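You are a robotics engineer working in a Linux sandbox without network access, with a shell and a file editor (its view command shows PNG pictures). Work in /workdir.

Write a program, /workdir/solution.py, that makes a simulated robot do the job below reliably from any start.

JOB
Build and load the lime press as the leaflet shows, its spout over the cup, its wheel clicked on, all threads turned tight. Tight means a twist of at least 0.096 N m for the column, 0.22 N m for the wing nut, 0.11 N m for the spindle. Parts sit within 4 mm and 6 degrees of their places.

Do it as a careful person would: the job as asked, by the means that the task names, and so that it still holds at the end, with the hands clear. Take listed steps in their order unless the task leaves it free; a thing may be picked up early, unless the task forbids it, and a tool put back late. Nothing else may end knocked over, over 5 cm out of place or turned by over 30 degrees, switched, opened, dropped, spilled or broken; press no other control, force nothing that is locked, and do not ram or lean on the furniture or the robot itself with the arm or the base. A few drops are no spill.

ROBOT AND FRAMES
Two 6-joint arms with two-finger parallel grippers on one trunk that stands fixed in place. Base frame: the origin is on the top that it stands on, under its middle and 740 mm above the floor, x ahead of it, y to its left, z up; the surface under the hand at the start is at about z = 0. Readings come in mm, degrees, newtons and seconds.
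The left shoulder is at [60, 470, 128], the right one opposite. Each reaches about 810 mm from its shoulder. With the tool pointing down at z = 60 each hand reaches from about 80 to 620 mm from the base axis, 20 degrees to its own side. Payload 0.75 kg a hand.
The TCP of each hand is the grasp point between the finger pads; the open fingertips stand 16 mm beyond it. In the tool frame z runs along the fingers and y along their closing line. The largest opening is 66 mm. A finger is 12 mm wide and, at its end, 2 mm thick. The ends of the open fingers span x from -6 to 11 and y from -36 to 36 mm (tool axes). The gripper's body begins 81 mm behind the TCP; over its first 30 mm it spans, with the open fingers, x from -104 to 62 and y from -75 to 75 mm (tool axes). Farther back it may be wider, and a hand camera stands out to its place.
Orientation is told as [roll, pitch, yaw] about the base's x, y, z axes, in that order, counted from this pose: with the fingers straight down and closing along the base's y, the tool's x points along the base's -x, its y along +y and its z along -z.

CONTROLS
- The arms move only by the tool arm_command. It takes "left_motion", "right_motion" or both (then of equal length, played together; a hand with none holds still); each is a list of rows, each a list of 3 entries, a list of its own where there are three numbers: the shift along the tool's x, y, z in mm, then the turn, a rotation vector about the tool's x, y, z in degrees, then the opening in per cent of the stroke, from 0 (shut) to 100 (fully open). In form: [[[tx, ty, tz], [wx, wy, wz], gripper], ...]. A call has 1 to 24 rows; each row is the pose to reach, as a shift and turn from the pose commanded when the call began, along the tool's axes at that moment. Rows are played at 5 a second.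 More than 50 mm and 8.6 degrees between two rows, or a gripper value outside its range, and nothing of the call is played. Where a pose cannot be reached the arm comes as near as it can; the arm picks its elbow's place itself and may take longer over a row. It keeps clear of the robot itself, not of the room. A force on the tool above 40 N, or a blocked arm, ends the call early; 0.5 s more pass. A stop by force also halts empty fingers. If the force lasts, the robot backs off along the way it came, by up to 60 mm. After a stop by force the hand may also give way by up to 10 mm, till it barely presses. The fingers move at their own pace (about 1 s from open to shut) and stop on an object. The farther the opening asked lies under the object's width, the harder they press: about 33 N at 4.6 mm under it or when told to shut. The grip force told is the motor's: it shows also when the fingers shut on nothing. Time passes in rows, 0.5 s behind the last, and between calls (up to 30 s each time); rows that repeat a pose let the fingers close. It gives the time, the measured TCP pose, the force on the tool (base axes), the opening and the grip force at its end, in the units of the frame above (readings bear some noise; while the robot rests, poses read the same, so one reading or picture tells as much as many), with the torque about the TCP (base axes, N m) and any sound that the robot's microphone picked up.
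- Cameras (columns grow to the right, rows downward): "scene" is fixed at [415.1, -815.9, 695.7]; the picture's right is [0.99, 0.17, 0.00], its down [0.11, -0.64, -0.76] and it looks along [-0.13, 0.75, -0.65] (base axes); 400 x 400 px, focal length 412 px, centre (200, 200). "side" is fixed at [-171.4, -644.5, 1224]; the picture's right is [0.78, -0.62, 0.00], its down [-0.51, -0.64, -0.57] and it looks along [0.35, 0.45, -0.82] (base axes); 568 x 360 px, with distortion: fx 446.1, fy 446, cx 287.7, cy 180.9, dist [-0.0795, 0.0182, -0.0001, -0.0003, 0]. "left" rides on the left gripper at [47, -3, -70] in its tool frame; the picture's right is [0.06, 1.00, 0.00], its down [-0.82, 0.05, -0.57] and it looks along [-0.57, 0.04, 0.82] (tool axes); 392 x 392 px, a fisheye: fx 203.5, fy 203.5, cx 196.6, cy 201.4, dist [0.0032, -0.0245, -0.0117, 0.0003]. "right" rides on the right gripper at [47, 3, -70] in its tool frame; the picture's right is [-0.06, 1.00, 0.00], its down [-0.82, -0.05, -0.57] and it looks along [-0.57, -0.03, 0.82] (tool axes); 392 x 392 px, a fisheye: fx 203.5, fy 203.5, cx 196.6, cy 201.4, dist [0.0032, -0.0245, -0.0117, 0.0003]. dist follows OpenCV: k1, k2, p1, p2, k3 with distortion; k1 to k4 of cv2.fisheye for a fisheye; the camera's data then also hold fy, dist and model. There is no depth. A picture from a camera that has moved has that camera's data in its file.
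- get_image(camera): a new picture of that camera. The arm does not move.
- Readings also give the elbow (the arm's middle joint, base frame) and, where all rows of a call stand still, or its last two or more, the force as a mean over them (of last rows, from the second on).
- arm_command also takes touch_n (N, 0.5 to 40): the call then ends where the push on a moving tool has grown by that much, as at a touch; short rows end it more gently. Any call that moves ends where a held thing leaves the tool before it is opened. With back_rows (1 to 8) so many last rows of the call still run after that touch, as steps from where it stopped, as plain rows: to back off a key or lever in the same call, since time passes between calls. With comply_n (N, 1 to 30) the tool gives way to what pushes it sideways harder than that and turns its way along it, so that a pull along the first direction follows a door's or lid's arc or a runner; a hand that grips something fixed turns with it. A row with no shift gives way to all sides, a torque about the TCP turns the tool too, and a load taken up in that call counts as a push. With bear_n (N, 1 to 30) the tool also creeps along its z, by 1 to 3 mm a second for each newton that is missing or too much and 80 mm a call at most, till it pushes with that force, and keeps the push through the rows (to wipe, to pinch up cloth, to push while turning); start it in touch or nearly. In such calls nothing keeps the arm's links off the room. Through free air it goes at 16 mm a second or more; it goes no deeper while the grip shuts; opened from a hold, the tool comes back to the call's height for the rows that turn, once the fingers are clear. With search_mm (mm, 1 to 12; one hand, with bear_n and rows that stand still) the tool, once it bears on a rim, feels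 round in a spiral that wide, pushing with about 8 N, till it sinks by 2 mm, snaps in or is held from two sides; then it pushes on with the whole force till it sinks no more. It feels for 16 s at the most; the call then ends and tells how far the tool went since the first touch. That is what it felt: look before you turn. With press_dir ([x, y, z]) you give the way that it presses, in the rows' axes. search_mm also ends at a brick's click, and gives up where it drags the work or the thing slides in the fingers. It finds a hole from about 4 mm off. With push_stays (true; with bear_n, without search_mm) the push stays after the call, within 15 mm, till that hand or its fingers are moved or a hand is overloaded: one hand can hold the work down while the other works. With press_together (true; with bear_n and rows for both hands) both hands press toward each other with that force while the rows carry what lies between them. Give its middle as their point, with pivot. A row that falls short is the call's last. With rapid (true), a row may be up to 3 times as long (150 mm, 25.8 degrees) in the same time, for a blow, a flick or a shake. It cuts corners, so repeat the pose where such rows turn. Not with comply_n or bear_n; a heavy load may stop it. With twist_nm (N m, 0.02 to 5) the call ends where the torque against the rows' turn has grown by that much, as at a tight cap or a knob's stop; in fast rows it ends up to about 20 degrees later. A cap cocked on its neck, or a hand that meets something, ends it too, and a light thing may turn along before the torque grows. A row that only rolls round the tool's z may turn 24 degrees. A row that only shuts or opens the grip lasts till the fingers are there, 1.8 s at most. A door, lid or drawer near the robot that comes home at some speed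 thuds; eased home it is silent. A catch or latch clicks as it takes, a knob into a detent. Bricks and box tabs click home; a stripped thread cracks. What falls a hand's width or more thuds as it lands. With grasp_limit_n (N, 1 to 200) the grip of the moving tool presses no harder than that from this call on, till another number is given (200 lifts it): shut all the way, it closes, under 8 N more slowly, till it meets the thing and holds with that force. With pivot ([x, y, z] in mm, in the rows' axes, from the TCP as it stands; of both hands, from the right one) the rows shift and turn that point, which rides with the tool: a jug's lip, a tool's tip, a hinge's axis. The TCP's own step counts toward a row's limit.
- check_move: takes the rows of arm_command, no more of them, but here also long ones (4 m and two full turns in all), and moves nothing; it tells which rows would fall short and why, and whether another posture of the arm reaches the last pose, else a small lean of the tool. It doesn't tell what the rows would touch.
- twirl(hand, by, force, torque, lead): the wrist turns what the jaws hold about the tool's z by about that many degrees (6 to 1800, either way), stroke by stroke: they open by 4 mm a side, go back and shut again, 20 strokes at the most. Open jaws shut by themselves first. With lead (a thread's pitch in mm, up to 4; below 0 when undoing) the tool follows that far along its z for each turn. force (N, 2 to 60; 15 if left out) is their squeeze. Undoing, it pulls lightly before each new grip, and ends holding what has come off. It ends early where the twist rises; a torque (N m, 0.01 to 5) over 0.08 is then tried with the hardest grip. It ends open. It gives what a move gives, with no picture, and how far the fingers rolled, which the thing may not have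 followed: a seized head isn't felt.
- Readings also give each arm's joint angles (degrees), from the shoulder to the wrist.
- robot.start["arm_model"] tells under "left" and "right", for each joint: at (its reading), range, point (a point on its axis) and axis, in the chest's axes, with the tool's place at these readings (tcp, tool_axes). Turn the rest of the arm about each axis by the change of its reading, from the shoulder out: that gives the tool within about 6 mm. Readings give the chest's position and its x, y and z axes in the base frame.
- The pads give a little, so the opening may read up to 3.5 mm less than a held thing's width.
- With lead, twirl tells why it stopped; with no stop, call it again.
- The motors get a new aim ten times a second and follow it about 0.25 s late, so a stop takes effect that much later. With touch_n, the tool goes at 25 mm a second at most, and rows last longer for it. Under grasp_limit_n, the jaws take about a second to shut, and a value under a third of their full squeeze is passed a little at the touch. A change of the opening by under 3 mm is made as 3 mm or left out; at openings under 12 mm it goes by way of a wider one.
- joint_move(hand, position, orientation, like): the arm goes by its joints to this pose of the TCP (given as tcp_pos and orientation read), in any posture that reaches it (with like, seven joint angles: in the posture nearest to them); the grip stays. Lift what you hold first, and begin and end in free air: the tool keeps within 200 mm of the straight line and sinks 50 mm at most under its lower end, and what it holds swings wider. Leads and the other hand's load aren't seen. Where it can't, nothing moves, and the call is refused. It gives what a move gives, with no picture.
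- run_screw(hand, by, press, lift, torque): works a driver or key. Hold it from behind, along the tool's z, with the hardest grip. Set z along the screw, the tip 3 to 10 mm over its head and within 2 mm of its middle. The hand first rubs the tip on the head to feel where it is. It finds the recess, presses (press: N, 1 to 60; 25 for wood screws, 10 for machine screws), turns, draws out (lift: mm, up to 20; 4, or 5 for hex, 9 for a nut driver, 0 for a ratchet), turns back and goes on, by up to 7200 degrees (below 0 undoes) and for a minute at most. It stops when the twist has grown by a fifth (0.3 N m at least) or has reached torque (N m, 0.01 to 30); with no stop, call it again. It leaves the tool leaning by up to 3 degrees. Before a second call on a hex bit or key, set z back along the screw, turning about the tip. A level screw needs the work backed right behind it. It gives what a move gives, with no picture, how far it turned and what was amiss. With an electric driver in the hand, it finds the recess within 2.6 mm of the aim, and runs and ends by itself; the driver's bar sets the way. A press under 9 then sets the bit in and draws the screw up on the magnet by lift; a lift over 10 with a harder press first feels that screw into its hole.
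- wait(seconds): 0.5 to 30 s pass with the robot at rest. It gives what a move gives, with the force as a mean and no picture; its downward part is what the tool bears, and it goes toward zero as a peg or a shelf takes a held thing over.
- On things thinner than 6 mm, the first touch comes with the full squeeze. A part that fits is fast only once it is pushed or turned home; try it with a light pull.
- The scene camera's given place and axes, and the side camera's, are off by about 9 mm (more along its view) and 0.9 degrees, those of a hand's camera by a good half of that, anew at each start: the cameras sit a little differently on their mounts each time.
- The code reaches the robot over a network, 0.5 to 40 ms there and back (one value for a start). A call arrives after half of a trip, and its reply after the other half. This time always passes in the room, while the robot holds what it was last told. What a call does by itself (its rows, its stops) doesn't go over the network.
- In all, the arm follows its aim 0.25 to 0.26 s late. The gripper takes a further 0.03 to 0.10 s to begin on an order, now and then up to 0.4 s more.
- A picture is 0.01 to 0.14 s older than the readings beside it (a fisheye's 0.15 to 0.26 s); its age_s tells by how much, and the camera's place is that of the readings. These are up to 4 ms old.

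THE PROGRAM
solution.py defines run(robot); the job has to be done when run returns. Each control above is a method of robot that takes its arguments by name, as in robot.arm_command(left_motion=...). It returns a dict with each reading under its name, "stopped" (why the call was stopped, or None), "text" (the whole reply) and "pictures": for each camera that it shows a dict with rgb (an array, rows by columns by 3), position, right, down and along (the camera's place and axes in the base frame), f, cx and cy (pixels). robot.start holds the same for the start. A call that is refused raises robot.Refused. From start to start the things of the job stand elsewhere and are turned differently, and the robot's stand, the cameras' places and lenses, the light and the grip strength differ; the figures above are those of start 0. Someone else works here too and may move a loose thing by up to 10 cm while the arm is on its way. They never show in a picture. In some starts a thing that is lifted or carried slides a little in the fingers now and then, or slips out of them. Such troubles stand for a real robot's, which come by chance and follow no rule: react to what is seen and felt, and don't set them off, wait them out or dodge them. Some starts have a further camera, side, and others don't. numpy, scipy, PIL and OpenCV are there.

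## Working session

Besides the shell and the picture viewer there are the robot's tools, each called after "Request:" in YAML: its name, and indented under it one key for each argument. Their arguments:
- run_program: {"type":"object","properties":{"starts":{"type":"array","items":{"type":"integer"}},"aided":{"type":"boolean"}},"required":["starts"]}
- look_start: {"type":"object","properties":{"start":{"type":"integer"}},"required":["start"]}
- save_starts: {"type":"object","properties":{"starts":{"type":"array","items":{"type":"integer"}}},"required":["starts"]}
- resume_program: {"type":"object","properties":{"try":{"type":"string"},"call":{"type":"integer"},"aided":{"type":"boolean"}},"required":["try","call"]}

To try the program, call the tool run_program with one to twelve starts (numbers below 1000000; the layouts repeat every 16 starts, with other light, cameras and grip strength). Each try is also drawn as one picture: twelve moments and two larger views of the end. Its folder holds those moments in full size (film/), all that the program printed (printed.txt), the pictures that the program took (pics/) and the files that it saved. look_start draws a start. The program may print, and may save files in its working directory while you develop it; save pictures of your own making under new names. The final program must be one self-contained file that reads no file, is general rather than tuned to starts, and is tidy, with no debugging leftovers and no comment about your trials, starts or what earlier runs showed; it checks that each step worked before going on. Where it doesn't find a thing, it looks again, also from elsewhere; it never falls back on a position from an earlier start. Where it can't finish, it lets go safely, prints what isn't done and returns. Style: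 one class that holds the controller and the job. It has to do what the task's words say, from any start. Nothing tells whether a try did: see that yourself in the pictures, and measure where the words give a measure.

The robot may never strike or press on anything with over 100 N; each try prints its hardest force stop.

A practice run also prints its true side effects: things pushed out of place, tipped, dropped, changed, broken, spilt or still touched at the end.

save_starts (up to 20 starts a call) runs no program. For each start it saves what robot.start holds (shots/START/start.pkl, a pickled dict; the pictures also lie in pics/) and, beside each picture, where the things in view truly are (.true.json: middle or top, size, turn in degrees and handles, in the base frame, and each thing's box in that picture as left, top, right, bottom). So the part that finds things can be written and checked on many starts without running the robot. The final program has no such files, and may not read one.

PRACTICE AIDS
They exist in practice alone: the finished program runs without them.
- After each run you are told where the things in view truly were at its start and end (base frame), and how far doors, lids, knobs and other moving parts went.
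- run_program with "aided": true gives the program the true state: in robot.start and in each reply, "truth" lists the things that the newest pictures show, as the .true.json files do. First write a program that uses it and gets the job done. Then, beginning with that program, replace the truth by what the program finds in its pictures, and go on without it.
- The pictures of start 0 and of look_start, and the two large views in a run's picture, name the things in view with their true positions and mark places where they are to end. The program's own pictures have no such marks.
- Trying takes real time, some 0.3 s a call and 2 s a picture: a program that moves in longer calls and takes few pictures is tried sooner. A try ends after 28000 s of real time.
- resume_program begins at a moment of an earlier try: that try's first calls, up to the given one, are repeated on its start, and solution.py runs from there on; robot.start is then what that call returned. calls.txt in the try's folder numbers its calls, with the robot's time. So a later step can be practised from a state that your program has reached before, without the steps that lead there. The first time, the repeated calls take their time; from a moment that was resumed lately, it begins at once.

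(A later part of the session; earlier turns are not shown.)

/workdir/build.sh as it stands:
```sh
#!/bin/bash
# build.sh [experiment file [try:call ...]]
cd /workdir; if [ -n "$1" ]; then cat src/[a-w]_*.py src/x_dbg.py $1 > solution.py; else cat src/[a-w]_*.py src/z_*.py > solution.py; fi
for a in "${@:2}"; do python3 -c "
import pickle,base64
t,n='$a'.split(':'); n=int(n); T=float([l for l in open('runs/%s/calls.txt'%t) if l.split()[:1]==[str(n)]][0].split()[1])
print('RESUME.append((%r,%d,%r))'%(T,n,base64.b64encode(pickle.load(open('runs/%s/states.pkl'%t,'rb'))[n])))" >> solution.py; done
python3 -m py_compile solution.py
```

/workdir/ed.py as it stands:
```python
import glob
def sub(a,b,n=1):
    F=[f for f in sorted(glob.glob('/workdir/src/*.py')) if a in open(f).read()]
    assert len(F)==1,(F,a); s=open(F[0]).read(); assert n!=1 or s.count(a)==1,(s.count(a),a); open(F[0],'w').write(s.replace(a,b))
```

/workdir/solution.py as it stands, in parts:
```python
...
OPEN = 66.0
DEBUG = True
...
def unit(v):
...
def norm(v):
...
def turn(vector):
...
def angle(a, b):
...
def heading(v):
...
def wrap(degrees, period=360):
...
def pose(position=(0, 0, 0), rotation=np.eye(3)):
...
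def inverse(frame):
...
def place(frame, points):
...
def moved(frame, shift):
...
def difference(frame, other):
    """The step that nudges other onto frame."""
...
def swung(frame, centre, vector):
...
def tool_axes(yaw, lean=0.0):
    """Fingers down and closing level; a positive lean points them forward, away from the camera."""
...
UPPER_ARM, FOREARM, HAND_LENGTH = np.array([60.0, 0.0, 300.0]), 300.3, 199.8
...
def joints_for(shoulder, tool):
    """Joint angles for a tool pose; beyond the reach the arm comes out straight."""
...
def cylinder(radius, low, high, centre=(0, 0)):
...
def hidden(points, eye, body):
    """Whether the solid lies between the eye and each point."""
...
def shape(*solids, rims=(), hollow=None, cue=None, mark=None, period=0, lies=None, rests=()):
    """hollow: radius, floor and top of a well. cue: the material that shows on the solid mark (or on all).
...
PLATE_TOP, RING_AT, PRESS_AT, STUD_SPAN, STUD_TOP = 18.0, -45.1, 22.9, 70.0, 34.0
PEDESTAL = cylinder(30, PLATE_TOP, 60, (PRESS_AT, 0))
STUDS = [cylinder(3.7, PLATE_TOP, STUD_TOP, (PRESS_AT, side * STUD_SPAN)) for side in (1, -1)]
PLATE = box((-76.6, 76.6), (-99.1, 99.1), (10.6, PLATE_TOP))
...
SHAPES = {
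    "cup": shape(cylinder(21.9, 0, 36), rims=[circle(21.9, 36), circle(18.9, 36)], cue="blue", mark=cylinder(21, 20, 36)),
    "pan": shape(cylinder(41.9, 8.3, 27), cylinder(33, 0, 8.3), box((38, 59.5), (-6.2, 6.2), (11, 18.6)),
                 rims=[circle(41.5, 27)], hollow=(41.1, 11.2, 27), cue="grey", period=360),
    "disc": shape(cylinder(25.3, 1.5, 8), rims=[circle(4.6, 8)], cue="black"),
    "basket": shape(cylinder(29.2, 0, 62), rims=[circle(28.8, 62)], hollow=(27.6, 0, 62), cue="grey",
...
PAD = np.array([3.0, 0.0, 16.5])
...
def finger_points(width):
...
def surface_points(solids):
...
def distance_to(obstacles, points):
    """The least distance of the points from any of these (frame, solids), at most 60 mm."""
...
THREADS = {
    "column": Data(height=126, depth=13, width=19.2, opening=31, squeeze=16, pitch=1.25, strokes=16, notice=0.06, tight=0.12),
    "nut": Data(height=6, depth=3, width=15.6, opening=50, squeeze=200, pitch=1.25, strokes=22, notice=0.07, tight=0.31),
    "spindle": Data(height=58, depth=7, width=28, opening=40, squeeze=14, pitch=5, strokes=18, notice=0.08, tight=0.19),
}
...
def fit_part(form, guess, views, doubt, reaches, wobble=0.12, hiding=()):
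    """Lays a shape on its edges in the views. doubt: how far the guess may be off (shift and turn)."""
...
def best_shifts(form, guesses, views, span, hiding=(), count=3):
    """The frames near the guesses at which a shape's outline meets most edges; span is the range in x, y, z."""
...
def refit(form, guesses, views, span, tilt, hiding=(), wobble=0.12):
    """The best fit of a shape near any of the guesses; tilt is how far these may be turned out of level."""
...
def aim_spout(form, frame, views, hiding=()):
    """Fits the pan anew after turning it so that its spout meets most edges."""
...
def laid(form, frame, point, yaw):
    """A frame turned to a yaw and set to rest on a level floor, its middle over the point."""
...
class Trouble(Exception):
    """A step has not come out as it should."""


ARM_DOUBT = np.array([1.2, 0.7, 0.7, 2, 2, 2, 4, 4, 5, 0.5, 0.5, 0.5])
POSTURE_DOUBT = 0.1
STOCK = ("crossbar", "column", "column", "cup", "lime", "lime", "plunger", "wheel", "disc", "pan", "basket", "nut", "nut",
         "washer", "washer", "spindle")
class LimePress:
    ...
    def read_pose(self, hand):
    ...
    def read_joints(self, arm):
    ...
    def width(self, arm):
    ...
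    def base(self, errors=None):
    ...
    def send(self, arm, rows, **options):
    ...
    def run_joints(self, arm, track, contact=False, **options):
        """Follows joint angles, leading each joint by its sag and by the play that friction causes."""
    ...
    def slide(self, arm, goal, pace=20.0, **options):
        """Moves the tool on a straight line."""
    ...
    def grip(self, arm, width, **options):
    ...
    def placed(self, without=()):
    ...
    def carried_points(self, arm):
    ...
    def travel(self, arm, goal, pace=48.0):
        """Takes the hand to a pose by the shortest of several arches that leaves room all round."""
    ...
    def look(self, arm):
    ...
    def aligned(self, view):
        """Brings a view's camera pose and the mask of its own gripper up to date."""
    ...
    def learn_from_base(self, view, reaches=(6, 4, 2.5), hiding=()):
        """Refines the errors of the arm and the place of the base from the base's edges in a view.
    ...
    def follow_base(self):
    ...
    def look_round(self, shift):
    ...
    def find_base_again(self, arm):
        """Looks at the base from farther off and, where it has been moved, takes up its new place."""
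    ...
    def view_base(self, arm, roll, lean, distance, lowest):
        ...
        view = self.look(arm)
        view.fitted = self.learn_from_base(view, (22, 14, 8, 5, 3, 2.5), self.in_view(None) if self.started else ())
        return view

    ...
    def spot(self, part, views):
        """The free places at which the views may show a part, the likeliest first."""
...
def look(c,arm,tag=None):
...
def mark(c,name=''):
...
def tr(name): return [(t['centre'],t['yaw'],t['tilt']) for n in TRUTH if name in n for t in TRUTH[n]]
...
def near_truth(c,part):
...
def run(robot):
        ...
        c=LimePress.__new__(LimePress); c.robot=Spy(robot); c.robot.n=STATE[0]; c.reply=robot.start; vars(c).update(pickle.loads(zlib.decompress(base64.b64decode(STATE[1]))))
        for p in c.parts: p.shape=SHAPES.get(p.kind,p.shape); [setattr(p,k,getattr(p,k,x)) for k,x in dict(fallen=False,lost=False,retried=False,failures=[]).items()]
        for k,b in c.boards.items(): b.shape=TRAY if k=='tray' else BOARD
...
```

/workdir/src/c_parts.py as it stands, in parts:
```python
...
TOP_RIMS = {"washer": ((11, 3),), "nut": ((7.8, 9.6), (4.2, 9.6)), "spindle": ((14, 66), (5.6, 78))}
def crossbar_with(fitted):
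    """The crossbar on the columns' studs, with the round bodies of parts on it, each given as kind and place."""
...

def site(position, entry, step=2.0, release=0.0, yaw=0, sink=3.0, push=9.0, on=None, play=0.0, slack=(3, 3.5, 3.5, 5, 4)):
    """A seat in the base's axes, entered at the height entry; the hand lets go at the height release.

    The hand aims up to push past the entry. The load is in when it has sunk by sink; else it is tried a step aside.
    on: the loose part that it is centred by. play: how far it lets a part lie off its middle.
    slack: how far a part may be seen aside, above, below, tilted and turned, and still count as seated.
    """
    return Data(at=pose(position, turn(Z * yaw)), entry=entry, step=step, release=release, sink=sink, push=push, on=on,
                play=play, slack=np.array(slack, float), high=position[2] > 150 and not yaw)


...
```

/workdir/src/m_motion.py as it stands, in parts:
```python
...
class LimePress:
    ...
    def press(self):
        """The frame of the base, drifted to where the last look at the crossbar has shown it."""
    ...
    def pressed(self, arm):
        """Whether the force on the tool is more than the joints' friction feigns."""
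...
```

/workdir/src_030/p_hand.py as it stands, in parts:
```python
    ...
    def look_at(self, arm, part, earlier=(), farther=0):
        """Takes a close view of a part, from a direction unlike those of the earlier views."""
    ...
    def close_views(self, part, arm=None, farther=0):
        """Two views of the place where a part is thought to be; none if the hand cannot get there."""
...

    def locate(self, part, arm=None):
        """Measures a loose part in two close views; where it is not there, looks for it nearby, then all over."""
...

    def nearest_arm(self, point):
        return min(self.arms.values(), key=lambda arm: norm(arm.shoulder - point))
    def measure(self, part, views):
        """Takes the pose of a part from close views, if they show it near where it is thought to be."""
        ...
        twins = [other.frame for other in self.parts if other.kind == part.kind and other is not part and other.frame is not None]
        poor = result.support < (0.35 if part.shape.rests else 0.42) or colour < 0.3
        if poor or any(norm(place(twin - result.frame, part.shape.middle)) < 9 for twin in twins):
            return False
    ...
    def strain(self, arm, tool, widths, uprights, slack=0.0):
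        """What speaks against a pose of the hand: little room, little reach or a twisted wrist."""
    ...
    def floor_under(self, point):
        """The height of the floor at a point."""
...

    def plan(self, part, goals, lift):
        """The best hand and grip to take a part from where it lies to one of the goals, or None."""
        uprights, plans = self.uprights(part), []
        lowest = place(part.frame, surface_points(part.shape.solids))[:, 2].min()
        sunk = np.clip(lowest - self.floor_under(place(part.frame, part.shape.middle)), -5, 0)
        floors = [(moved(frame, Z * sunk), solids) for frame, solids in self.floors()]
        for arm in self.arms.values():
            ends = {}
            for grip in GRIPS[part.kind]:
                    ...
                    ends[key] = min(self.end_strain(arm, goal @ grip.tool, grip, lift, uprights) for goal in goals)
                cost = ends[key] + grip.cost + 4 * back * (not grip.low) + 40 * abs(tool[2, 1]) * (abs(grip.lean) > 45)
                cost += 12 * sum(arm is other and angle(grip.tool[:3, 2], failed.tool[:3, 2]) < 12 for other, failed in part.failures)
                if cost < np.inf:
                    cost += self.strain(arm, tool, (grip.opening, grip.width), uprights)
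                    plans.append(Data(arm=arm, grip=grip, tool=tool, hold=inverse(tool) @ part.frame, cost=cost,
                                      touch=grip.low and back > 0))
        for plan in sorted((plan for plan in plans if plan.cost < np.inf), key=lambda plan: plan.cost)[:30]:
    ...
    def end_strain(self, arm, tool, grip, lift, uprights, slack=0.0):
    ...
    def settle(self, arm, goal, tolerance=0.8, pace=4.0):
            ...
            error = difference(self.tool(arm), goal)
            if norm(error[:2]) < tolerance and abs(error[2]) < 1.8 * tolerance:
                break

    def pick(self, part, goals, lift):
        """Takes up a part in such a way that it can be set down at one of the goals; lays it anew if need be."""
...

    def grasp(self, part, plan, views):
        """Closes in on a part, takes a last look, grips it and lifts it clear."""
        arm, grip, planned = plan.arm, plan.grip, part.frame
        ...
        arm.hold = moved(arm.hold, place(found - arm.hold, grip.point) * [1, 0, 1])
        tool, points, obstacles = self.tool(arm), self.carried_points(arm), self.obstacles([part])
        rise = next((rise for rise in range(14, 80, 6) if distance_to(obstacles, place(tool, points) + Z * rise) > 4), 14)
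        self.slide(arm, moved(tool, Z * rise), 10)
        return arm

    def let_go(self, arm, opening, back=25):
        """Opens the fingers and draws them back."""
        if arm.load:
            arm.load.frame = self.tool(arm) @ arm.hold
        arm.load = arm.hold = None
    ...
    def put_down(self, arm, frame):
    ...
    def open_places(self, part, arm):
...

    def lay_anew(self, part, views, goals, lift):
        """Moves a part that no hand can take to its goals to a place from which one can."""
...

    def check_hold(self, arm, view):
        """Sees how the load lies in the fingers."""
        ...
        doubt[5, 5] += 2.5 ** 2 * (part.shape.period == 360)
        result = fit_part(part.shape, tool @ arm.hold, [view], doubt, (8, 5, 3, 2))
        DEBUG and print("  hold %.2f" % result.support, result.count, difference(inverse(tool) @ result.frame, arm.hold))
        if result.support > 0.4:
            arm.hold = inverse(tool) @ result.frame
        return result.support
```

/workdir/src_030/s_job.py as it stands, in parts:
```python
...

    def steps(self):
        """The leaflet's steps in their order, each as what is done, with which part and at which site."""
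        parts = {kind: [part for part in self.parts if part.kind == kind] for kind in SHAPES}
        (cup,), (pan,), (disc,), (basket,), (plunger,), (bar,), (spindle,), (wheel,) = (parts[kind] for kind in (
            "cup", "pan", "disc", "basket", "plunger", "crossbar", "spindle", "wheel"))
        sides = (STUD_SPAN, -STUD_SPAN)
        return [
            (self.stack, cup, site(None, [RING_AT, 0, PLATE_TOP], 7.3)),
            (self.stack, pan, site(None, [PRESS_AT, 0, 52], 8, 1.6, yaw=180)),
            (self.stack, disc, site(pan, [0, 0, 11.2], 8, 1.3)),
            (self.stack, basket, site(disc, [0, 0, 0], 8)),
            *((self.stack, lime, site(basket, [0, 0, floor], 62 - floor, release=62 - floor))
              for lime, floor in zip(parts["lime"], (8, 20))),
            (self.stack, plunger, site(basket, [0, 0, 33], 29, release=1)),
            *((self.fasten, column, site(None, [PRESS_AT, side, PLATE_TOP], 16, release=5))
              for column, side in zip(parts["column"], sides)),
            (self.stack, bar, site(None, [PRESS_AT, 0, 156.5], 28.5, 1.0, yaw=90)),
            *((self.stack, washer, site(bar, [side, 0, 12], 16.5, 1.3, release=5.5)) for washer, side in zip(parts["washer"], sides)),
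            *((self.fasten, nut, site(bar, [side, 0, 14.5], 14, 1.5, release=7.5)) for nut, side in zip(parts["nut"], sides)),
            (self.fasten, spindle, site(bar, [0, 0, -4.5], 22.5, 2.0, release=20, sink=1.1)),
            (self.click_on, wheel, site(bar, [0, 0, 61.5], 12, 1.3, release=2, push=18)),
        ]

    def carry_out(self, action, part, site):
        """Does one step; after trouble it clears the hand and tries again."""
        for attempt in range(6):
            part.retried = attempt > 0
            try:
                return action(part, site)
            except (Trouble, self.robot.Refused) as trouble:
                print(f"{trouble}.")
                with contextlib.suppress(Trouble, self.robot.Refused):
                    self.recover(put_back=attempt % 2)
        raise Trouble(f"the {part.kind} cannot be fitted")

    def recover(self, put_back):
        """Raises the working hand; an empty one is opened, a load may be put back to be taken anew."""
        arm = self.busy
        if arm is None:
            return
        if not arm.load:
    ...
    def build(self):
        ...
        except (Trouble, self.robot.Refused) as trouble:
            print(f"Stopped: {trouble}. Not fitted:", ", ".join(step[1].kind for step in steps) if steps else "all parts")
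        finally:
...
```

```bash
cd /workdir; python3 - <<'EOF'
from ed import sub
sub("on=None, play=0.0, slack=(3, 3.5, 3.5, 5, 4)):","on=None, high=False, play=0.0,\n         slack=(3, 3.5, 3.5, 5, 4)):")
sub("high=position[2] > 150 and not yaw)","high=high)")
sub("    on: the loose part that it is centred by. play: how far it lets a part lie off its middle.","    on: the loose part that it lies in. high: it is on the crossbar. play: how far a part can lie off its middle.")
s=open('src/p_hand.py').read()
a=s.index("    def locate(self"); b=s.index("    def nearest_arm")
s=s[:a]+'''    def leads(self, part):
        """Places at which a part may be, from ever wider looks."""
        if part.frame is not None:
            last = place(part.frame, part.shape.middle)
            yield from [part.frame] if part.hints is None else part.hints
            part.frame, part.fallen = pose([*last[:2], 5]), True
            yield from self.spot(part, self.close_views(part, farther=120))[:3]
        for shift in (0, 32, -30, 10):
            part.frame = None
            yield from self.spot(part, self.look_round(shift))[:4]
            part.fallen = True

    def locate(self, part, arm=None):
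        """Measures a loose part in two close views; where it is not there, looks for it nearby, then all over."""
        part.misses = []
        for part.frame in self.leads(part):
            for _ in range(2):
                views = self.close_views(part, arm)
                if views and self.measure(part, views):
                    part.misses, part.hints = [], None
                    return views
                part.misses.append(place(part.frame, part.shape.middle))
                arm = None
                if not self.glimpse(part, views):
                    break
        part.frame = None
        raise Missing(f"the {part.kind} is not to be found")

    def glimpse(self, part, views):
        """Tells whether views that were meant for one place show the part at another, and notes that one."""
        for part.frame in self.spot(part, views)[:2]:
            if self.measure(part, views):
                return True
        return False

'''+s[b:]
open('src/p_hand.py','w').write(s)
sub('''    """A step has not come out as it should."""
''','''    """A step has not come out as it should."""


class Missing(Trouble):
    """A part is nowhere to be seen."""
''')
sub("or colour < 0.3\n","or colour < (0.5 if part.kind == \"nut\" else 0.3)\n")
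sub('''    def plan(self, part, goals, lift):
        """The best hand and grip to take a part from where it lies to one of the goals, or None."""
        uprights, plans = self.uprights(part), []
        lowest = place(part.frame, surface_points(part.shape.solids))[:, 2].min()
        sunk = np.clip(lowest - self.floor_under(place(part.frame, part.shape.middle)), -5, 0)
        floors = [(moved(frame, Z * sunk), solids) for frame, solids in self.floors()]
        for arm in self.arms.values():
''','''    def plan(self, part, goal=None, arms=None):
        """The best hand and grip to take a part from where it lies to a goal, or else to its site; None if there is none."""
        goals, lift = [goal], 24
        if goal is None:
            goals = [moved(self.goal(part), Z * part.site.release) @ spin for spin in self.turns_of(part)]
            lift = part.site.entry + 12 - part.site.release
        uprights, plans = self.uprights(part), []
        lowest = place(part.frame, surface_points(part.shape.solids))[:, 2].min()
        sunk = np.clip(lowest - self.floor_under(place(part.frame, part.shape.middle)), -5, 0)
        floors = [(moved(frame, Z * sunk), solids) for frame, solids in self.floors()]
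        ledges = [(frame, solids) for frame, solids in floors if solids[0].high[2] + sunk > lowest + 5]
        for arm in arms or self.arms.values():
''')
sub('''                cost = ends[key] + grip.cost + 4 * back * (not grip.low) + 40 * abs(tool[2, 1]) * (abs(grip.lean) > 45)
''','''                cost = ends[key] + grip.cost + 4 * back * (not grip.low)
                cost += 250 * max(0.0, abs(tool[2, 1]) - 0.08) * (abs(grip.lean) > 45)
''')
sub('''                    cost += self.strain(arm, tool, (grip.opening, grip.width), uprights)
''','''                    cost += self.strain(arm, tool, (grip.opening, grip.width), uprights)
                    cost += 3 * max(0.0, 4 - distance_to(ledges, place(tool, finger_points(grip.opening))))
''')
sub('''            if norm(error[:2]) < tolerance and abs(error[2]) < 1.8 * tolerance:
                break''','''            if (norm(error[:2]) < tolerance and abs(error[2]) < 1.8 * tolerance) or self.pressed(arm):
                break''')
s=open('src/p_hand.py').read()
a=s.index("    def pick(self"); b=s.index("    def grasp(self")
s=s[:a]+'''    def pick(self, part):
        """Takes up a part in such a way that it can be set in its place; lays it anew first if that helps."""
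        for turns_left in (2, 1, 0):
            views = self.locate(part)
            plan = self.plan(part)
            cost = plan.cost if plan else np.inf
            if not (turns_left and cost > 45 and self.lay_anew(part, views, cost - 12)):
                break
        if plan is None:
            raise Trouble(f"no hand can take the {part.kind} to its place")
        return self.lift(self.grasp(part, plan, views))

'''+s[b:]
a=s.index("    def lay_anew(self"); b=s.index("    def check_hold(self")
s=s[:a]+'''    def lay_anew(self, part, views, limit):
        """Moves a part to a place from which it is easier to take on, if both moves cost no more than the limit."""
        source, arm, options = part.frame, views[0].arm, []
        for point, swing in itertools.product(self.open_places(part, arm)[:12:4], (0, 45, -45, 90, -90, 180)):
            part.frame = laid(part.shape, source, point, heading(point - arm.shoulder) + swing)
            onward = self.plan(part)
            options.append((onward.cost if onward else np.inf, part.frame))
        part.frame, plans = source, []
        for cost, goal in sorted(options, key=lambda option: option[0])[:10]:
            plan = cost <= limit and self.plan(part, goal)
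            if plan and plan.cost <= limit:
                plans.append((min(cost, 150) + plan.cost, plan, goal))
        if plans:
            _, plan, goal = min(plans, key=lambda entry: entry[0])
            self.put_down(self.lift(self.grasp(part, plan, views)), goal)
        return bool(plans)

'''+s[b:]
open('src/p_hand.py','w').write(s)
sub('''takes a last look, grips it and lifts it clear."""''','''takes a last look and grips it; gives the arm."""''')
sub('''        tool, points, obstacles = self.tool(arm), self.carried_points(arm), self.obstacles([part])
        rise''','''        return arm

    def lift(self, arm):
        """Raises the load clear of what lies round it."""
        tool, points, obstacles = self.tool(arm), self.carried_points(arm), self.obstacles([arm.load])
        rise''')
sub('''        result = fit_part(part.shape, tool @ arm.hold, [view], doubt, (8, 5, 3, 2))
''','''        result = fit_part(part.shape, tool @ arm.hold, [view], doubt, (8, 5, 3, 2))
        if result.support < 0.45:
            slips = itertools.product(range(-9, 10, 3), range(-9, 13, 3), range(-15, 16, 5))
            guesses = [tool @ moved(swung(arm.hold, place(arm.hold, arm.grip.point), Y * pitch), [x, 0, z]) for x, z, pitch in slips]
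            fits = [fit_part(part.shape, guess, [view], doubt, (5, 3, 2)) for guess in best_shifts(part.shape, guesses, [view], (0, 0, 0))]
            result = max([result] + fits, key=lambda each: each.support + 0.06 * (each is result))
''')
sub('''            arm.hold = inverse(tool) @ result.frame
        return result.support
''','''            arm.hold = inverse(tool) @ result.frame
''')
EOF
cat > src/q_set.py <<'EOF'

    # ------------------------------------------------------------ looking at the press

    def in_view(self, without=()):
        """The parts as they may hide others from a camera, those in the hands included."""
        for arm in self.arms.values():
            if arm.load:
                arm.load.frame = self.tool(arm) @ arm.hold
        return self.placed(without)

    def sight_base(self, view):
        """Takes up where the base stands now; tells whether that is near where it was, or None if it is hidden."""
        self.doubt[24:, 24:] += np.diag([0.8, 0.8, 0.3]) ** 2
        before = self.base()
        seen = self.learn_from_base(view, (8, 5, 3, 2.5), self.in_view())
        view.arm.local = view.local
        DEBUG and (seen is False or norm(difference(self.base(), before)) > 1) and print("  base", seen, difference(self.base(), before)[[0, 1, 5]])
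        return seen

    def sight_crossbar(self, views):
        """Takes up where the views show the top of the press; tells whether they do."""
        bar = next(part for part in self.parts if part.kind == "crossbar")
        fitted = [part for part in self.parts if part.seat is not None and part.site.high and part.kind in TOP_RIMS]
        form = crossbar_with([(part.kind, (inverse(bar.seat) @ part.seat)[:3, 3]) for part in fitted])
        hiding = self.in_view([bar, *fitted, *(part for part in self.parts if part.kind == "column")])
        expected = self.base() @ bar.seat
        fits = [fit_part(form, guess, views, (1.5, 1.5, 0.8, 0.2, 0.2, 1), (3, 2.5, 2), hiding=hiding)
                for guess in best_shifts(form, [expected], views, (7.5, 7.5, 0), hiding)]
        best = max(fits, key=lambda result: result.support - 0.015 * norm((result.frame - expected)[:3, 3]))
        DEBUG and (best.support < 0.42 or norm((best.frame - expected)[:2, 3]) > 2.5) and print("  bar %.2f" % best.support, best.count, difference(best.frame, expected)[[0, 1, 2, 5]])
        if best.support < 0.33:
            return False
        self.drift = best.frame @ inverse(expected)
        self.follow_base()
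        return True

    def sight_site(self, arm, site):
        """Takes a look at a site; tells whether the base, and whether the top of the press, may be trusted."""
        view = self.look(arm)
        seen = self.sight_base(view)
        if arm.load:
            self.check_hold(arm, view)
        return seen is not False, not site.high or self.sight_crossbar([view])

    def face(self, arm, site, pose_of):
        """Takes the hand to a pose over a site and makes sure that the site is where it is thought to be."""
        self.travel(arm, pose_of(), pace=36)
        if not all(self.sight_site(arm, site)):
            self.find_base_again(arm)
            self.travel(arm, pose_of(), pace=36)
            if not self.sight_site(arm, site)[1]:
                raise Trouble("the crossbar is not where it should be")

    # ------------------------------------------------------------ setting parts in their places

    def offset(self, part):
        """How far a seated part lies off the middle of its site, in the base's axes."""
        return np.zeros(3) if part is None or part.seat is None else (part.seat - part.site.at)[:3, 3] * [1, 1, 0]

    def goal(self, part):
        """Where a part is to rest: halfway between its site and the middle of the part that it lies in."""
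        return self.press() @ moved(part.site.at, self.offset(part.site.on) / 2)

    def seat(self, part, frame):
        part.frame, part.seat, part.fallen = frame, inverse(self.press()) @ frame, False

    def turns_of(self, part):
        period = 15 if part.kind == "nut" else part.shape.period or 15
        return [pose(rotation=turn(Z * yaw)) for yaw in range(0, 360, period)]

    def height(self, arm, goal):
        """How far the load is above a goal."""
        return place(self.tool(arm) @ arm.hold, arm.grip.point * [1, 1, 0])[2] - goal[2, 3]

    def hold_at(self, arm, goal, height, shift=np.zeros(3)):
        return moved(goal, shift + Z * height) @ inverse(arm.hold)

    def hover(self, arm):
        """Brings the load over its site and takes a look at both; gives its goal, turned as the hand likes it."""
        part, site = arm.load, arm.load.site
        for _ in range(3):
            uprights, before, spins = self.uprights(part), arm.hold, self.turns_of(part)
            strains = [self.end_strain(arm, self.hold_at(arm, self.goal(part) @ spin, site.release), arm.grip,
                                       site.entry + 12 - site.release, uprights, slack=4) for spin in spins]
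            if min(strains) == np.inf:
                raise Trouble(f"the {part.kind} lies badly in the fingers")
            spin = spins[np.argmin(strains)]
            self.face(arm, site, lambda: self.hold_at(arm, self.goal(part) @ spin, site.entry + 12))
            if norm(difference(arm.hold, before)[3:]) < 6:
                break
        return self.goal(part) @ spin

    def press_to(self, arm, goal, height, shift=np.zeros(3)):
        """Lowers the load towards a height; gives the height that it gets to."""
        start = self.height(arm, goal)
        heights = list(np.linspace(start, height, int(abs(start - height) / 3) + 2)[1:]) + [height]
        self.run_joints(arm, [joints_for(arm.shoulder, self.hold_at(arm, goal, h, shift)) for h in heights], contact=True)
        return self.height(arm, goal)

    def poke(self, arm, goal, shift):
        """Lowers the load onto its seat from just above; gives the height at which it comes to rest."""
        site = arm.load.site
        self.slide(arm, self.hold_at(arm, goal, site.entry + 7, shift), 5)
        self.settle(arm, self.hold_at(arm, goal, site.entry + 3, shift), max(0.6, site.step / 2.5))
        error = (self.tool(arm) @ arm.hold)[:3, 3] - goal[:3, 3]
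        if norm((error - shift)[:2]) > 5:
            raise Trouble(f"the {arm.load.kind} cannot be brought over its place")
        reached = self.press_to(arm, goal, max(site.entry - 6, -2.5), shift)
        if site.entry - 3 < reached < site.entry + 2 and (self.reply[arm.name + "_ft_force"][2] < 6 or site.push > 9):
            reached = self.press_to(arm, goal, max(site.entry - site.push, -site.push / 2), shift)
        DEBUG and print("  poke", shift[:2], "at", error, "reached %.1f of %.1f" % (reached, site.entry), self.reply[arm.name + "_ft_force"])
        return reached

    def feed(self, arm, goal):
        """Pokes the load at its seat, in widening rings, until it sinks past the entry; gives the shift that fits."""
        site = arm.load.site
        entry = site.entry if site.sink >= 3 else self.poke(arm, goal, unit(self.tool(arm)[:3, 1] * [1, 1, 0]) * 6)
        rings = [ring * site.step * turn(Z * (at + 30 * ring)) @ X for ring in (1, 2) for at in range(0, 360, 60 // ring)]
        for shift in [np.zeros(3)] + rings[:18 if arm.load.attempt else 6]:
            if self.poke(arm, goal, shift) < entry - site.sink:
                return shift
        self.slide(arm, self.hold_at(arm, goal, site.entry + 12), 5)
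        raise Trouble(f"the {arm.load.kind} does not go into its place")

    def lower(self, arm, goal):
        """Lowers the load from over its seat and lets go of it."""
        part, site = arm.load, arm.load.site
        if site.release >= site.entry:
            self.settle(arm, self.hold_at(arm, goal, site.entry + 3))
            self.settle(arm, self.hold_at(arm, goal, site.release))
        else:
            shift = self.feed(arm, goal)
            if self.height(arm, goal) > site.release + 1 and site.sink >= 3:
                self.press_to(arm, goal, site.release, shift)
        self.let_go(arm, min(arm.grip.opening, arm.grip.width + (4.5 if part.kind == "lime" else 9)))
        self.seat(part, moved(goal, Z * site.release * (part.kind in THREADS)))
        self.grip(arm, OPEN)

    def set_in(self, part):
        """Takes up a part, unless a hand holds it already, and sets it on its site."""
        arm = self.holder(part) or self.pick(part)
        self.lower(arm, self.hover(arm))

    def holder(self, part):
        return next((arm for arm in self.arms.values() if arm.load is part), None)

    def two_views(self, part):
        arm = self.busy or self.nearest_arm(part.frame[:3, 3])
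        views = [self.look(arm)] if self.busy else []
        while len(views) < 2:
            views.append(self.look_at(arm, part, views))
        return views

    def inspect(self, part, views):
        """Tells whether the views show a part on its seat; if they do not, it counts as loose again."""
        form, site = part.shape, part.site
        for view in views:
            self.sight_base(view)
        views = [self.aligned(view) for view in views]
        if site.high:
            self.sight_crossbar(views)
        goal, hiding = self.goal(part), self.in_view([part])
        rise = np.clip(part.frame[2, 3] - goal[2, 3], 0, site.release) * (part.kind in THREADS)
        guess = pose(goal[:3, 3] + Z * rise, turn(Z * heading(part.frame[:3, 0])))
        seated = refit(form, [guess], views, (site.slack[0] + 2, site.slack[0] + 2, 1), 0.4, hiding)
        if form.period == 360:
            seated = aim_spout(form, seated.frame, views, hiding)
        loose = refit(form, [guess], views, (7.5, 7.5, 12), 4, hiding)
        found = loose if 0.85 * loose.support > seated.support else seated
        offset = (inverse(self.press()) @ found.frame - site.at)[:3, 3] * [1, 1, 0]
        above, yaw = (found.frame - guess)[2, 3], heading(found.frame[:3, 0]) - heading(goal[:3, 0])
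        errors = [max(norm(offset), norm(offset - self.offset(site.on))), above, -above, angle(found.frame[:3, 2], Z),
                  abs(wrap(yaw)) * (form.period == 360)]
        DEBUG and print("  inspect", part.kind, "%.2f %.2f" % (seated.support, loose.support), offset[:2], np.array(errors))
        if found.support < 0.25 or (errors > site.slack * (1 + 0.12 * part.attempt)).any():
            part.frame, part.seat, part.fallen = found.frame, None, True
            return False
        offset *= min(1.0, site.play / (norm(offset) + 1e-6))
        self.seat(part, self.press() @ moved(site.at, offset + Z * rise) @ pose(rotation=turn(Z * yaw * (part.kind != "crossbar"))))
        return True

    def turns_up(self, part):
        """Tells whether a part that has given trouble rests on its seat after all."""
        if not part.fallen or self.holder(part):
            return False
        self.find_base_again(self.busy or self.nearest_arm(self.goal(part)[:3, 3]))
        views = self.locate(part)
        return norm((part.frame - self.goal(part))[:2, 3]) < 12 and self.inspect(part, views)

    def stack(self, part):
        """Sets a part in its place and sees that it sits there."""
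        if not self.turns_up(part):
            if part.seat is None:
                self.set_in(part)
            if not self.inspect(part, self.two_views(part)):
                raise Trouble(f"the {part.kind} does not sit in its place")

    def load(self, lime):
        """Lets a slice down into the basket and sees that it lies in the middle."""
        basket = lime.site.on
        if basket.seat is None:
            self.stack(basket)
        self.stack(lime)
        for _ in range(2 * (lime.attempt < 3)):
            if max(norm(self.offset(lime)), norm(self.offset(lime) - self.offset(basket))) > 2.7:
                self.centre(lime, basket)
                self.stack(basket)
                self.stack(lime)

    def centre(self, lime, basket):
        """Lifts the basket off the disc and pushes a slice to the middle with its wall."""
        plan = self.plan(basket, arms=[self.busy])
        if plan:
            arm = self.grasp(basket, plan, self.two_views(basket))
            goal, lift = pose(self.goal(basket)[:3, 3], turn(Z * heading(basket.frame[:3, 0]))), basket.site.entry + 4
            self.slide(arm, moved(self.tool(arm), Z * lift), 4)
            self.sight_site(arm, basket.site)
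            goal[:3, 3] = self.goal(basket)[:3, 3]
            push = unit((goal - lime.frame)[:3, 3] * [1, 1, 0]) * LIME_ROOM
            self.settle(arm, self.hold_at(arm, goal, lift, 0.5 * push), 1.0, 2)
            self.settle(arm, self.hold_at(arm, goal, lift, push), 0.7, 1)
            DEBUG and print("  centre", push, (self.tool(arm) @ arm.hold - goal)[:3, 3])
            self.lower(arm, goal)
EOF
cat > src/r_turn.py <<'EOF'

    # ------------------------------------------------------------ turning threads

    def over(self, arm, point, depth, roll):
        """The most upright tool pose that has a point between the pads, with the wrist at this roll."""
        azimuth = heading(point - arm.shoulder)
        for lean in np.arange(0, 40, 0.5):
            axes = tool_axes(azimuth, lean)
            tool = pose(point - axes[:, 2] * (PAD[2] - depth), axes)
            if norm(tool[:3, 3] - HAND_LENGTH * tool[:3, 2] - arm.shoulder) < 599:
                break
        return tool @ pose(rotation=turn(Z * roll))

    def twist(self, arm):
        """The torque that the wrist exerts clockwise."""
        return -float(self.read_pose(arm.name)[:3, 2] @ self.reply[arm.name + "_moment"])

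    def wrist(self, arm):
        return self.read_joints(arm)[5]

    def roll(self, arm, by, pace=23.0, **options):
        """Rolls the wrist; gives how far it has gone."""
        start = self.wrist(arm)
        steps = np.linspace(0, by, int(abs(by) / pace) + 2)[1:]
        self.send(arm, [pose(rotation=turn(Z * step)) for step in steps], **options)
        return self.wrist(arm) - start

    def to_go(self, part):
        """How far a threaded part has still to go down."""
        return (part.seat - part.site.at)[2, 3]

    def round_thread(self, arm, part, roll, rise=0.0):
        """The tool pose with the fingers round a threaded part, or that far above."""
        thread = THREADS[part.kind]
        depth = min(thread.depth, self.to_go(part) + thread.height - 2.5)
        return self.over(arm, part.frame[:3, 3] + Z * (thread.height + rise), depth, roll) @ pose(-X * thread.shift)

    def stroke(self, arm, part):
        """The wrist's roll at the start of a stroke, and the stroke's length.

        A nut is held between its wings. A leaning hand keeps its pads nearly upright until the thread has taken well.
        """
        if part.kind == "nut":
            start = wrap(heading(part.frame[:3, 3] - arm.shoulder) - heading(part.frame[:3, 0]) + 60, 180) - 60
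            return start, min(180.0, 160 - start)
        turns = (part.site.release - self.to_go(part)) / THREADS[part.kind].pitch
        lean = angle(self.round_thread(arm, part, 0)[:3, 2], -Z)
        half = np.degrees(np.arcsin(min(1.0, (4 + 7 * turns) / max(lean, 1.0))))
        return -half, 2 * half

    def wrist_friction(self, arm):
        """The torque that it takes to roll the empty hand."""
        self.roll(arm, -20)
        readings = []
        for _ in range(4):
            self.roll(arm, 5)
            readings.append(self.twist(arm))
        return float(np.clip(np.median(readings), 0.02, 0.2))

    def fasten(self, part):
        """Sets a threaded part on its thread and turns it down until it is tight."""
        if not self.turns_up(part) and part.seat is None:
            self.set_in(part)
        thread, arm = THREADS[part.kind], self.nearest_arm(part.frame[:3, 3])
        start, clear = self.stroke(arm, part)[0], part.shape.height - thread.height + thread.depth + 10
        self.face(arm, part.site, lambda: self.round_thread(arm, part, start, clear))
        self.grip(arm, thread.opening, grasp_limit_n=thread.squeeze)
        friction = self.wrist_friction(arm)
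        self.slide(arm, self.round_thread(arm, part, start, clear / 2), 8)
        DEBUG and print("  wind", part.kind, arm.name, "lean %.1f" % angle(self.tool(arm)[:3, 2], -Z), "start %.0f friction %.2f" % (start, friction))
        try:
            self.wind(arm, part, friction)
        finally:
            self.grip(arm, thread.opening, grasp_limit_n=200)
            self.slide(arm, moved(self.tool(arm), Z * clear), 12)
            self.grip(arm, OPEN)

    def wind(self, arm, part, friction):
        """Turns a part down its thread, stroke by stroke, and tightens it at the end."""
        thread, site, overdue = THREADS[part.kind], part.site, 0.0
        for count in range(32):
            start, length = self.stroke(arm, part)
            self.regrip(arm, part, start, thread.squeeze, look=count % 2 == 0)
            near_end = self.to_go(part) < 0.2 * site.release
            gone = self.turn_down(arm, part, length, pace=12.0 if near_end else 23.0, twist_nm=thread.notice)
            overdue += gone * (self.to_go(part) < 0.01)
            DEBUG and print("  stroke %d gone %.0f left %.1f M %.2f w %.1f" % (count, gone, self.to_go(part), self.twist(arm), self.width(arm)), difference(self.tool(arm), self.round_thread(arm, part, self.wrist(arm)))[:3], near_truth(self, part))
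            if (self.reply["stopped"] or overdue > 300) and self.tighten(arm, part, friction):
                if self.to_go(part) < 0.2 * site.release or self.tighten(arm, part, friction, anew=True):
                    return self.seat(part, moved(part.frame, -Z * self.to_go(part)))
            if overdue > 1100:
                break
        part.seat, part.fallen = None, True
        raise Trouble(f"the {part.kind} does not get tight")

    def holds(self, arm, part):
        """Whether the opening tells that the fingers are on the round body of a threaded part."""
        low, high = THREADS[part.kind].held
        return low < self.width(arm) < high

    def regrip(self, arm, part, roll, squeeze, look=False):
        """Opens the fingers, rolls them back, centres them anew round a threaded part and shuts them on it."""
        thread = THREADS[part.kind]
        for attempt, along in enumerate((0, 0, 2.5, -2.5)):
            if self.width(arm) < thread.opening - 3:
                self.grip(arm, thread.opening)
            if abs(roll - self.wrist(arm)) > 4:
                self.roll(arm, roll - self.wrist(arm))
            if (look or attempt) and not any(self.sight_site(arm, part.site)):
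                raise Trouble("the press has been moved")
            goal = self.round_thread(arm, part, roll) @ pose(-X * along)
            error = difference(self.tool(arm), goal)
            if norm(error[:2]) > 1.0 or abs(error[2]) > 2.0:
                self.settle(arm, goal)
            self.grip(arm, thread.width - 4.7, grasp_limit_n=squeeze)
            if self.holds(arm, part):
                return
            DEBUG and print("  missed", self.width(arm), difference(self.tool(arm), goal)[:3])
        part.seat, part.fallen = None, True
        raise Trouble(f"the {part.kind} is not on its thread")

    def turn_down(self, arm, part, by, **options):
        """Turns a held part on its thread and notes how far it has come; gives the turn."""
        gone = self.roll(arm, by, **options)
        drop = min(THREADS[part.kind].pitch * gone / 360, self.to_go(part))
        self.seat(part, pose(part.frame[:3, 3] - Z * drop, turn(Z * heading(self.tool(arm)[:3, 0]))))
        return gone

    def tighten(self, arm, part, friction, anew=False):
        """Turns on in small steps with the full squeeze; tells whether the thread holds the wanted torque.

        The fingers slip on a round part before its thread can come to harm; a nut is turned by its wings.
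        """
        winged, tight, torques = part.kind == "nut", THREADS[part.kind].tight, []
        if anew or not winged or self.wrist(arm) > 45 or not self.holds(arm, part):
            self.regrip(arm, part, self.stroke(arm, part)[0] if winged else -25.0, 200, look=anew)
        self.grip(arm, THREADS[part.kind].width - 8, grasp_limit_n=200)
        while self.holds(arm, part) and self.wrist(arm) < 160 and len(torques) < (28 if winged else 10):
            self.turn_down(arm, part, 4 if winged else 5)
            torques.append(self.twist(arm) - friction)
            if torques[-1] > tight if winged else len(torques) > 4 and np.median(torques[-4:]) > tight:
                DEBUG and print("  tight", np.array(torques).round(2).tolist(), "w", self.width(arm), near_truth(self, part))
                return self.holds(arm, part)
            if len(torques) > 5 and max(torques[-5:]) < 0.07:
                break
        DEBUG and print("  not tight", np.array(torques).round(2).tolist(), "w", self.width(arm), near_truth(self, part))
        return False

    # ------------------------------------------------------------ the wheel

    def click_on(self, wheel):
        """Sets the wheel on the spindle's peg and presses on it with the fingertips until it clicks."""
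        if not self.turns_up(wheel) and wheel.seat is None:
            self.clicked = False
            self.set_in(wheel)

        def top():
            return place(self.goal(wheel), Z * (wheel.shape.height + wheel.site.release))

        arm = self.nearest_arm(top())
        if not self.clicked:
            self.face(arm, wheel.site, lambda: self.over(arm, top() + Z * 22, 0, 0))
            self.grip(arm, 0, grasp_limit_n=200)
            self.settle(arm, self.over(arm, top() + Z * 3, 0, 0), 1.2)
            for force in (8, 14, 20, 25, 30, 30):
                self.send(arm, [np.eye(4)] * 6, bear_n=force, press_dir=(-self.tool(arm)[2, :3]).tolist())
                off = place(self.tool(arm), Z * PAD[2]) - top()
                DEBUG and print("  press", force, off, self.reply[arm.name + "_ft_force"], self.clicked)
                if self.clicked or norm(off[:2]) > 12 or off[2] < -10:
                    break
            self.slide(arm, moved(self.tool(arm), Z * 12), 6)
            self.slide(arm, self.over(arm, top() + Z * 30, 0, 0), 10)
            self.grip(arm, OPEN)
        if not self.inspect(wheel, self.two_views(wheel)) or not self.clicked:
            raise Trouble("the wheel has not clicked on")
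EOF
python3 - <<'EOF'
from ed import sub
s=open('src/s_job.py').read()
a=s.index("    def steps(self"); b=s.index("    def recover(self")
s=s[:a]+'''    def steps(self):
        """Gives each part its site, and the leaflet's steps in their order, each as what is done and with which part."""
        parts = {kind: [part for part in self.parts if part.kind == kind] for kind in SHAPES}
        (cup,), (pan,), (disc,), (basket,), (plunger,), (bar,), (spindle,), (wheel,) = (parts[kind] for kind in (
            "cup", "pan", "disc", "basket", "plunger", "crossbar", "spindle", "wheel"))
        sides, threaded = (STUD_SPAN, -STUD_SPAN), (8, 6, 6, 12, 0)
        steps = [
            (self.stack, cup, site([RING_AT, 0, PLATE_TOP], 7.3, play=2, slack=(3.8, 3.5, 3.5, 5, 0))),
            (self.stack, pan, site([PRESS_AT, 0, 52], 8, 1.6, yaw=180, play=1.5)),
            (self.stack, disc, site([PRESS_AT, 0, 63.2], 8, 1.3, on=pan, play=4)),
            (self.stack, basket, site([PRESS_AT, 0, 63.2], 8, on=disc, play=6)),
            *((self.load, lime, site([PRESS_AT, 0, 125.2 - drop], drop, release=drop, on=basket, play=9, slack=(10, 14, 7, 25, 0)))
              for lime, drop in zip(parts["lime"], (54, 42))),
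            (self.stack, plunger, site([PRESS_AT, 0, 96.2], 29, release=1, on=basket, play=8)),
            *((self.fasten, column, site([PRESS_AT, side, PLATE_TOP], 16, release=5, slack=threaded))
              for column, side in zip(parts["column"], sides)),
            (self.stack, bar, site([PRESS_AT, 0, 156.5], 28.5, 1.0, yaw=90, slack=(5, 4.5, 4.5, 4, 0))),
            *((self.stack, washer, site([PRESS_AT, side, 168.5], 16.5, 1.3, release=5.5, high=True, slack=(5, 9, 7, 25, 0)))
              for washer, side in zip(parts["washer"], sides)),
            *((self.fasten, nut, site([PRESS_AT, side, 171], 14, 1.5, release=7.5, high=True, slack=threaded))
              for nut, side in zip(parts["nut"], sides)),
            (self.fasten, spindle, site([PRESS_AT, 0, 152], 22.5, 2.0, release=20, sink=1.1, high=True, slack=threaded)),
            (self.click_on, wheel, site([PRESS_AT, 0, 218], 12, 1.3, release=2, push=18, high=True, slack=(5, 7, 7, 8, 0))),
        ]
        for _, part, part.site in steps:
            part.attempt = 0
        return [(self.move_off, part) for part in parts["nut"] + [spindle]] + [step[:2] for step in steps]

    def move_off(self, part):
        """Lays a small part that lies close to the base farther off, while the press is not yet in the way."""
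        def close():
            return distance_to([(self.base(), [PLATE])], place(part.frame, part.shape.middle)[None]) < 59

        if part.attempt < 3 and part.frame is not None and close():
            views = self.locate(part)
            if close():
                self.lay_anew(part, views, 80)

    def carry_out(self, action, part):
        """Does one step; after trouble it clears the hand and tries again."""
        searches = 0
        for part.attempt in range(7):
            try:
                return action(part)
            except (Trouble, self.robot.Refused) as trouble:
                print(f"{trouble}.")
                with contextlib.suppress(Trouble, self.robot.Refused):
                    self.recover(put_back=part.attempt % 2 or action == self.move_off)
                searches += isinstance(trouble, Missing)
                if searches > 1:
                    break
        raise Trouble(f"the {part.kind} cannot be fitted")

'''+s[b:]
s=s.replace('''", ".join(step[1].kind for step in steps) if steps else "all parts")''','''", ".join(part.kind for action, part in steps if action != self.move_off) if steps else "all parts")''')
open('src/s_job.py','w').write(s)
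sub("self.in_view(None)) for view in views) > 1","self.in_view()) for view in views) > 1")
sub("self.in_view(None) if self.started","self.in_view() if self.started")
sub("PEDESTAL = cylinder(","LIME_ROOM = 4.6\nPEDESTAL = cylinder(")
sub("dict(fallen=False,lost=False,retried=False,failures=[]).items()]","dict(fallen=False,failures=[],attempt=0,hints=None,site=None,source=None).items()]\n        c.drift=getattr(c,'drift',np.eye(4))")
EOF
cat > ex_full.py <<'EOF'
def experiment(c):
    if not c.parts: c.prepare(); mark(c)
    steps=c.steps()
    for p in c.parts:
        if p.seat is not None and not p.site.play and getattr(p,'done',0): p.seat[:3,3]=p.site.at[:3,3]
    c.follow_base(); begun=any(getattr(p,'done',0) for p in c.parts)
    try:
        for f,p in steps:
            if f==c.move_off:
                if not begun: c.carry_out(f,p)
            elif not getattr(p,'done',0):
                c.carry_out(f,p); p.done=1; print('TRUE',p.kind,near_truth(c,p),tr('base')); mark(c,p.kind)
        out='ALL DONE'
    except Trouble as e: out='FAILED %s'%e
    finally: c.withdraw()
    print(' '*700); print(out)
EOF
./build.sh ex_full.py; python3 -m pyflakes solution.py 2>&1 | head
```

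```text
python3.13: No module named pyflakesTraceback (most recent call last):
  File "<stdin>", line 60, in <module>
  File "/workdir/ed.py", line 4, in sub
    assert len(F)==1,(F,a); s=open(F[0]).read(); assert n!=1 or s.count(a)==1,(s.count(a),a); open(F[0],'w').write(s.replace(a,b))
           ^^^^^^^^^
AssertionError: ([], 'self.in_view(None)) for view in views) > 1')
```

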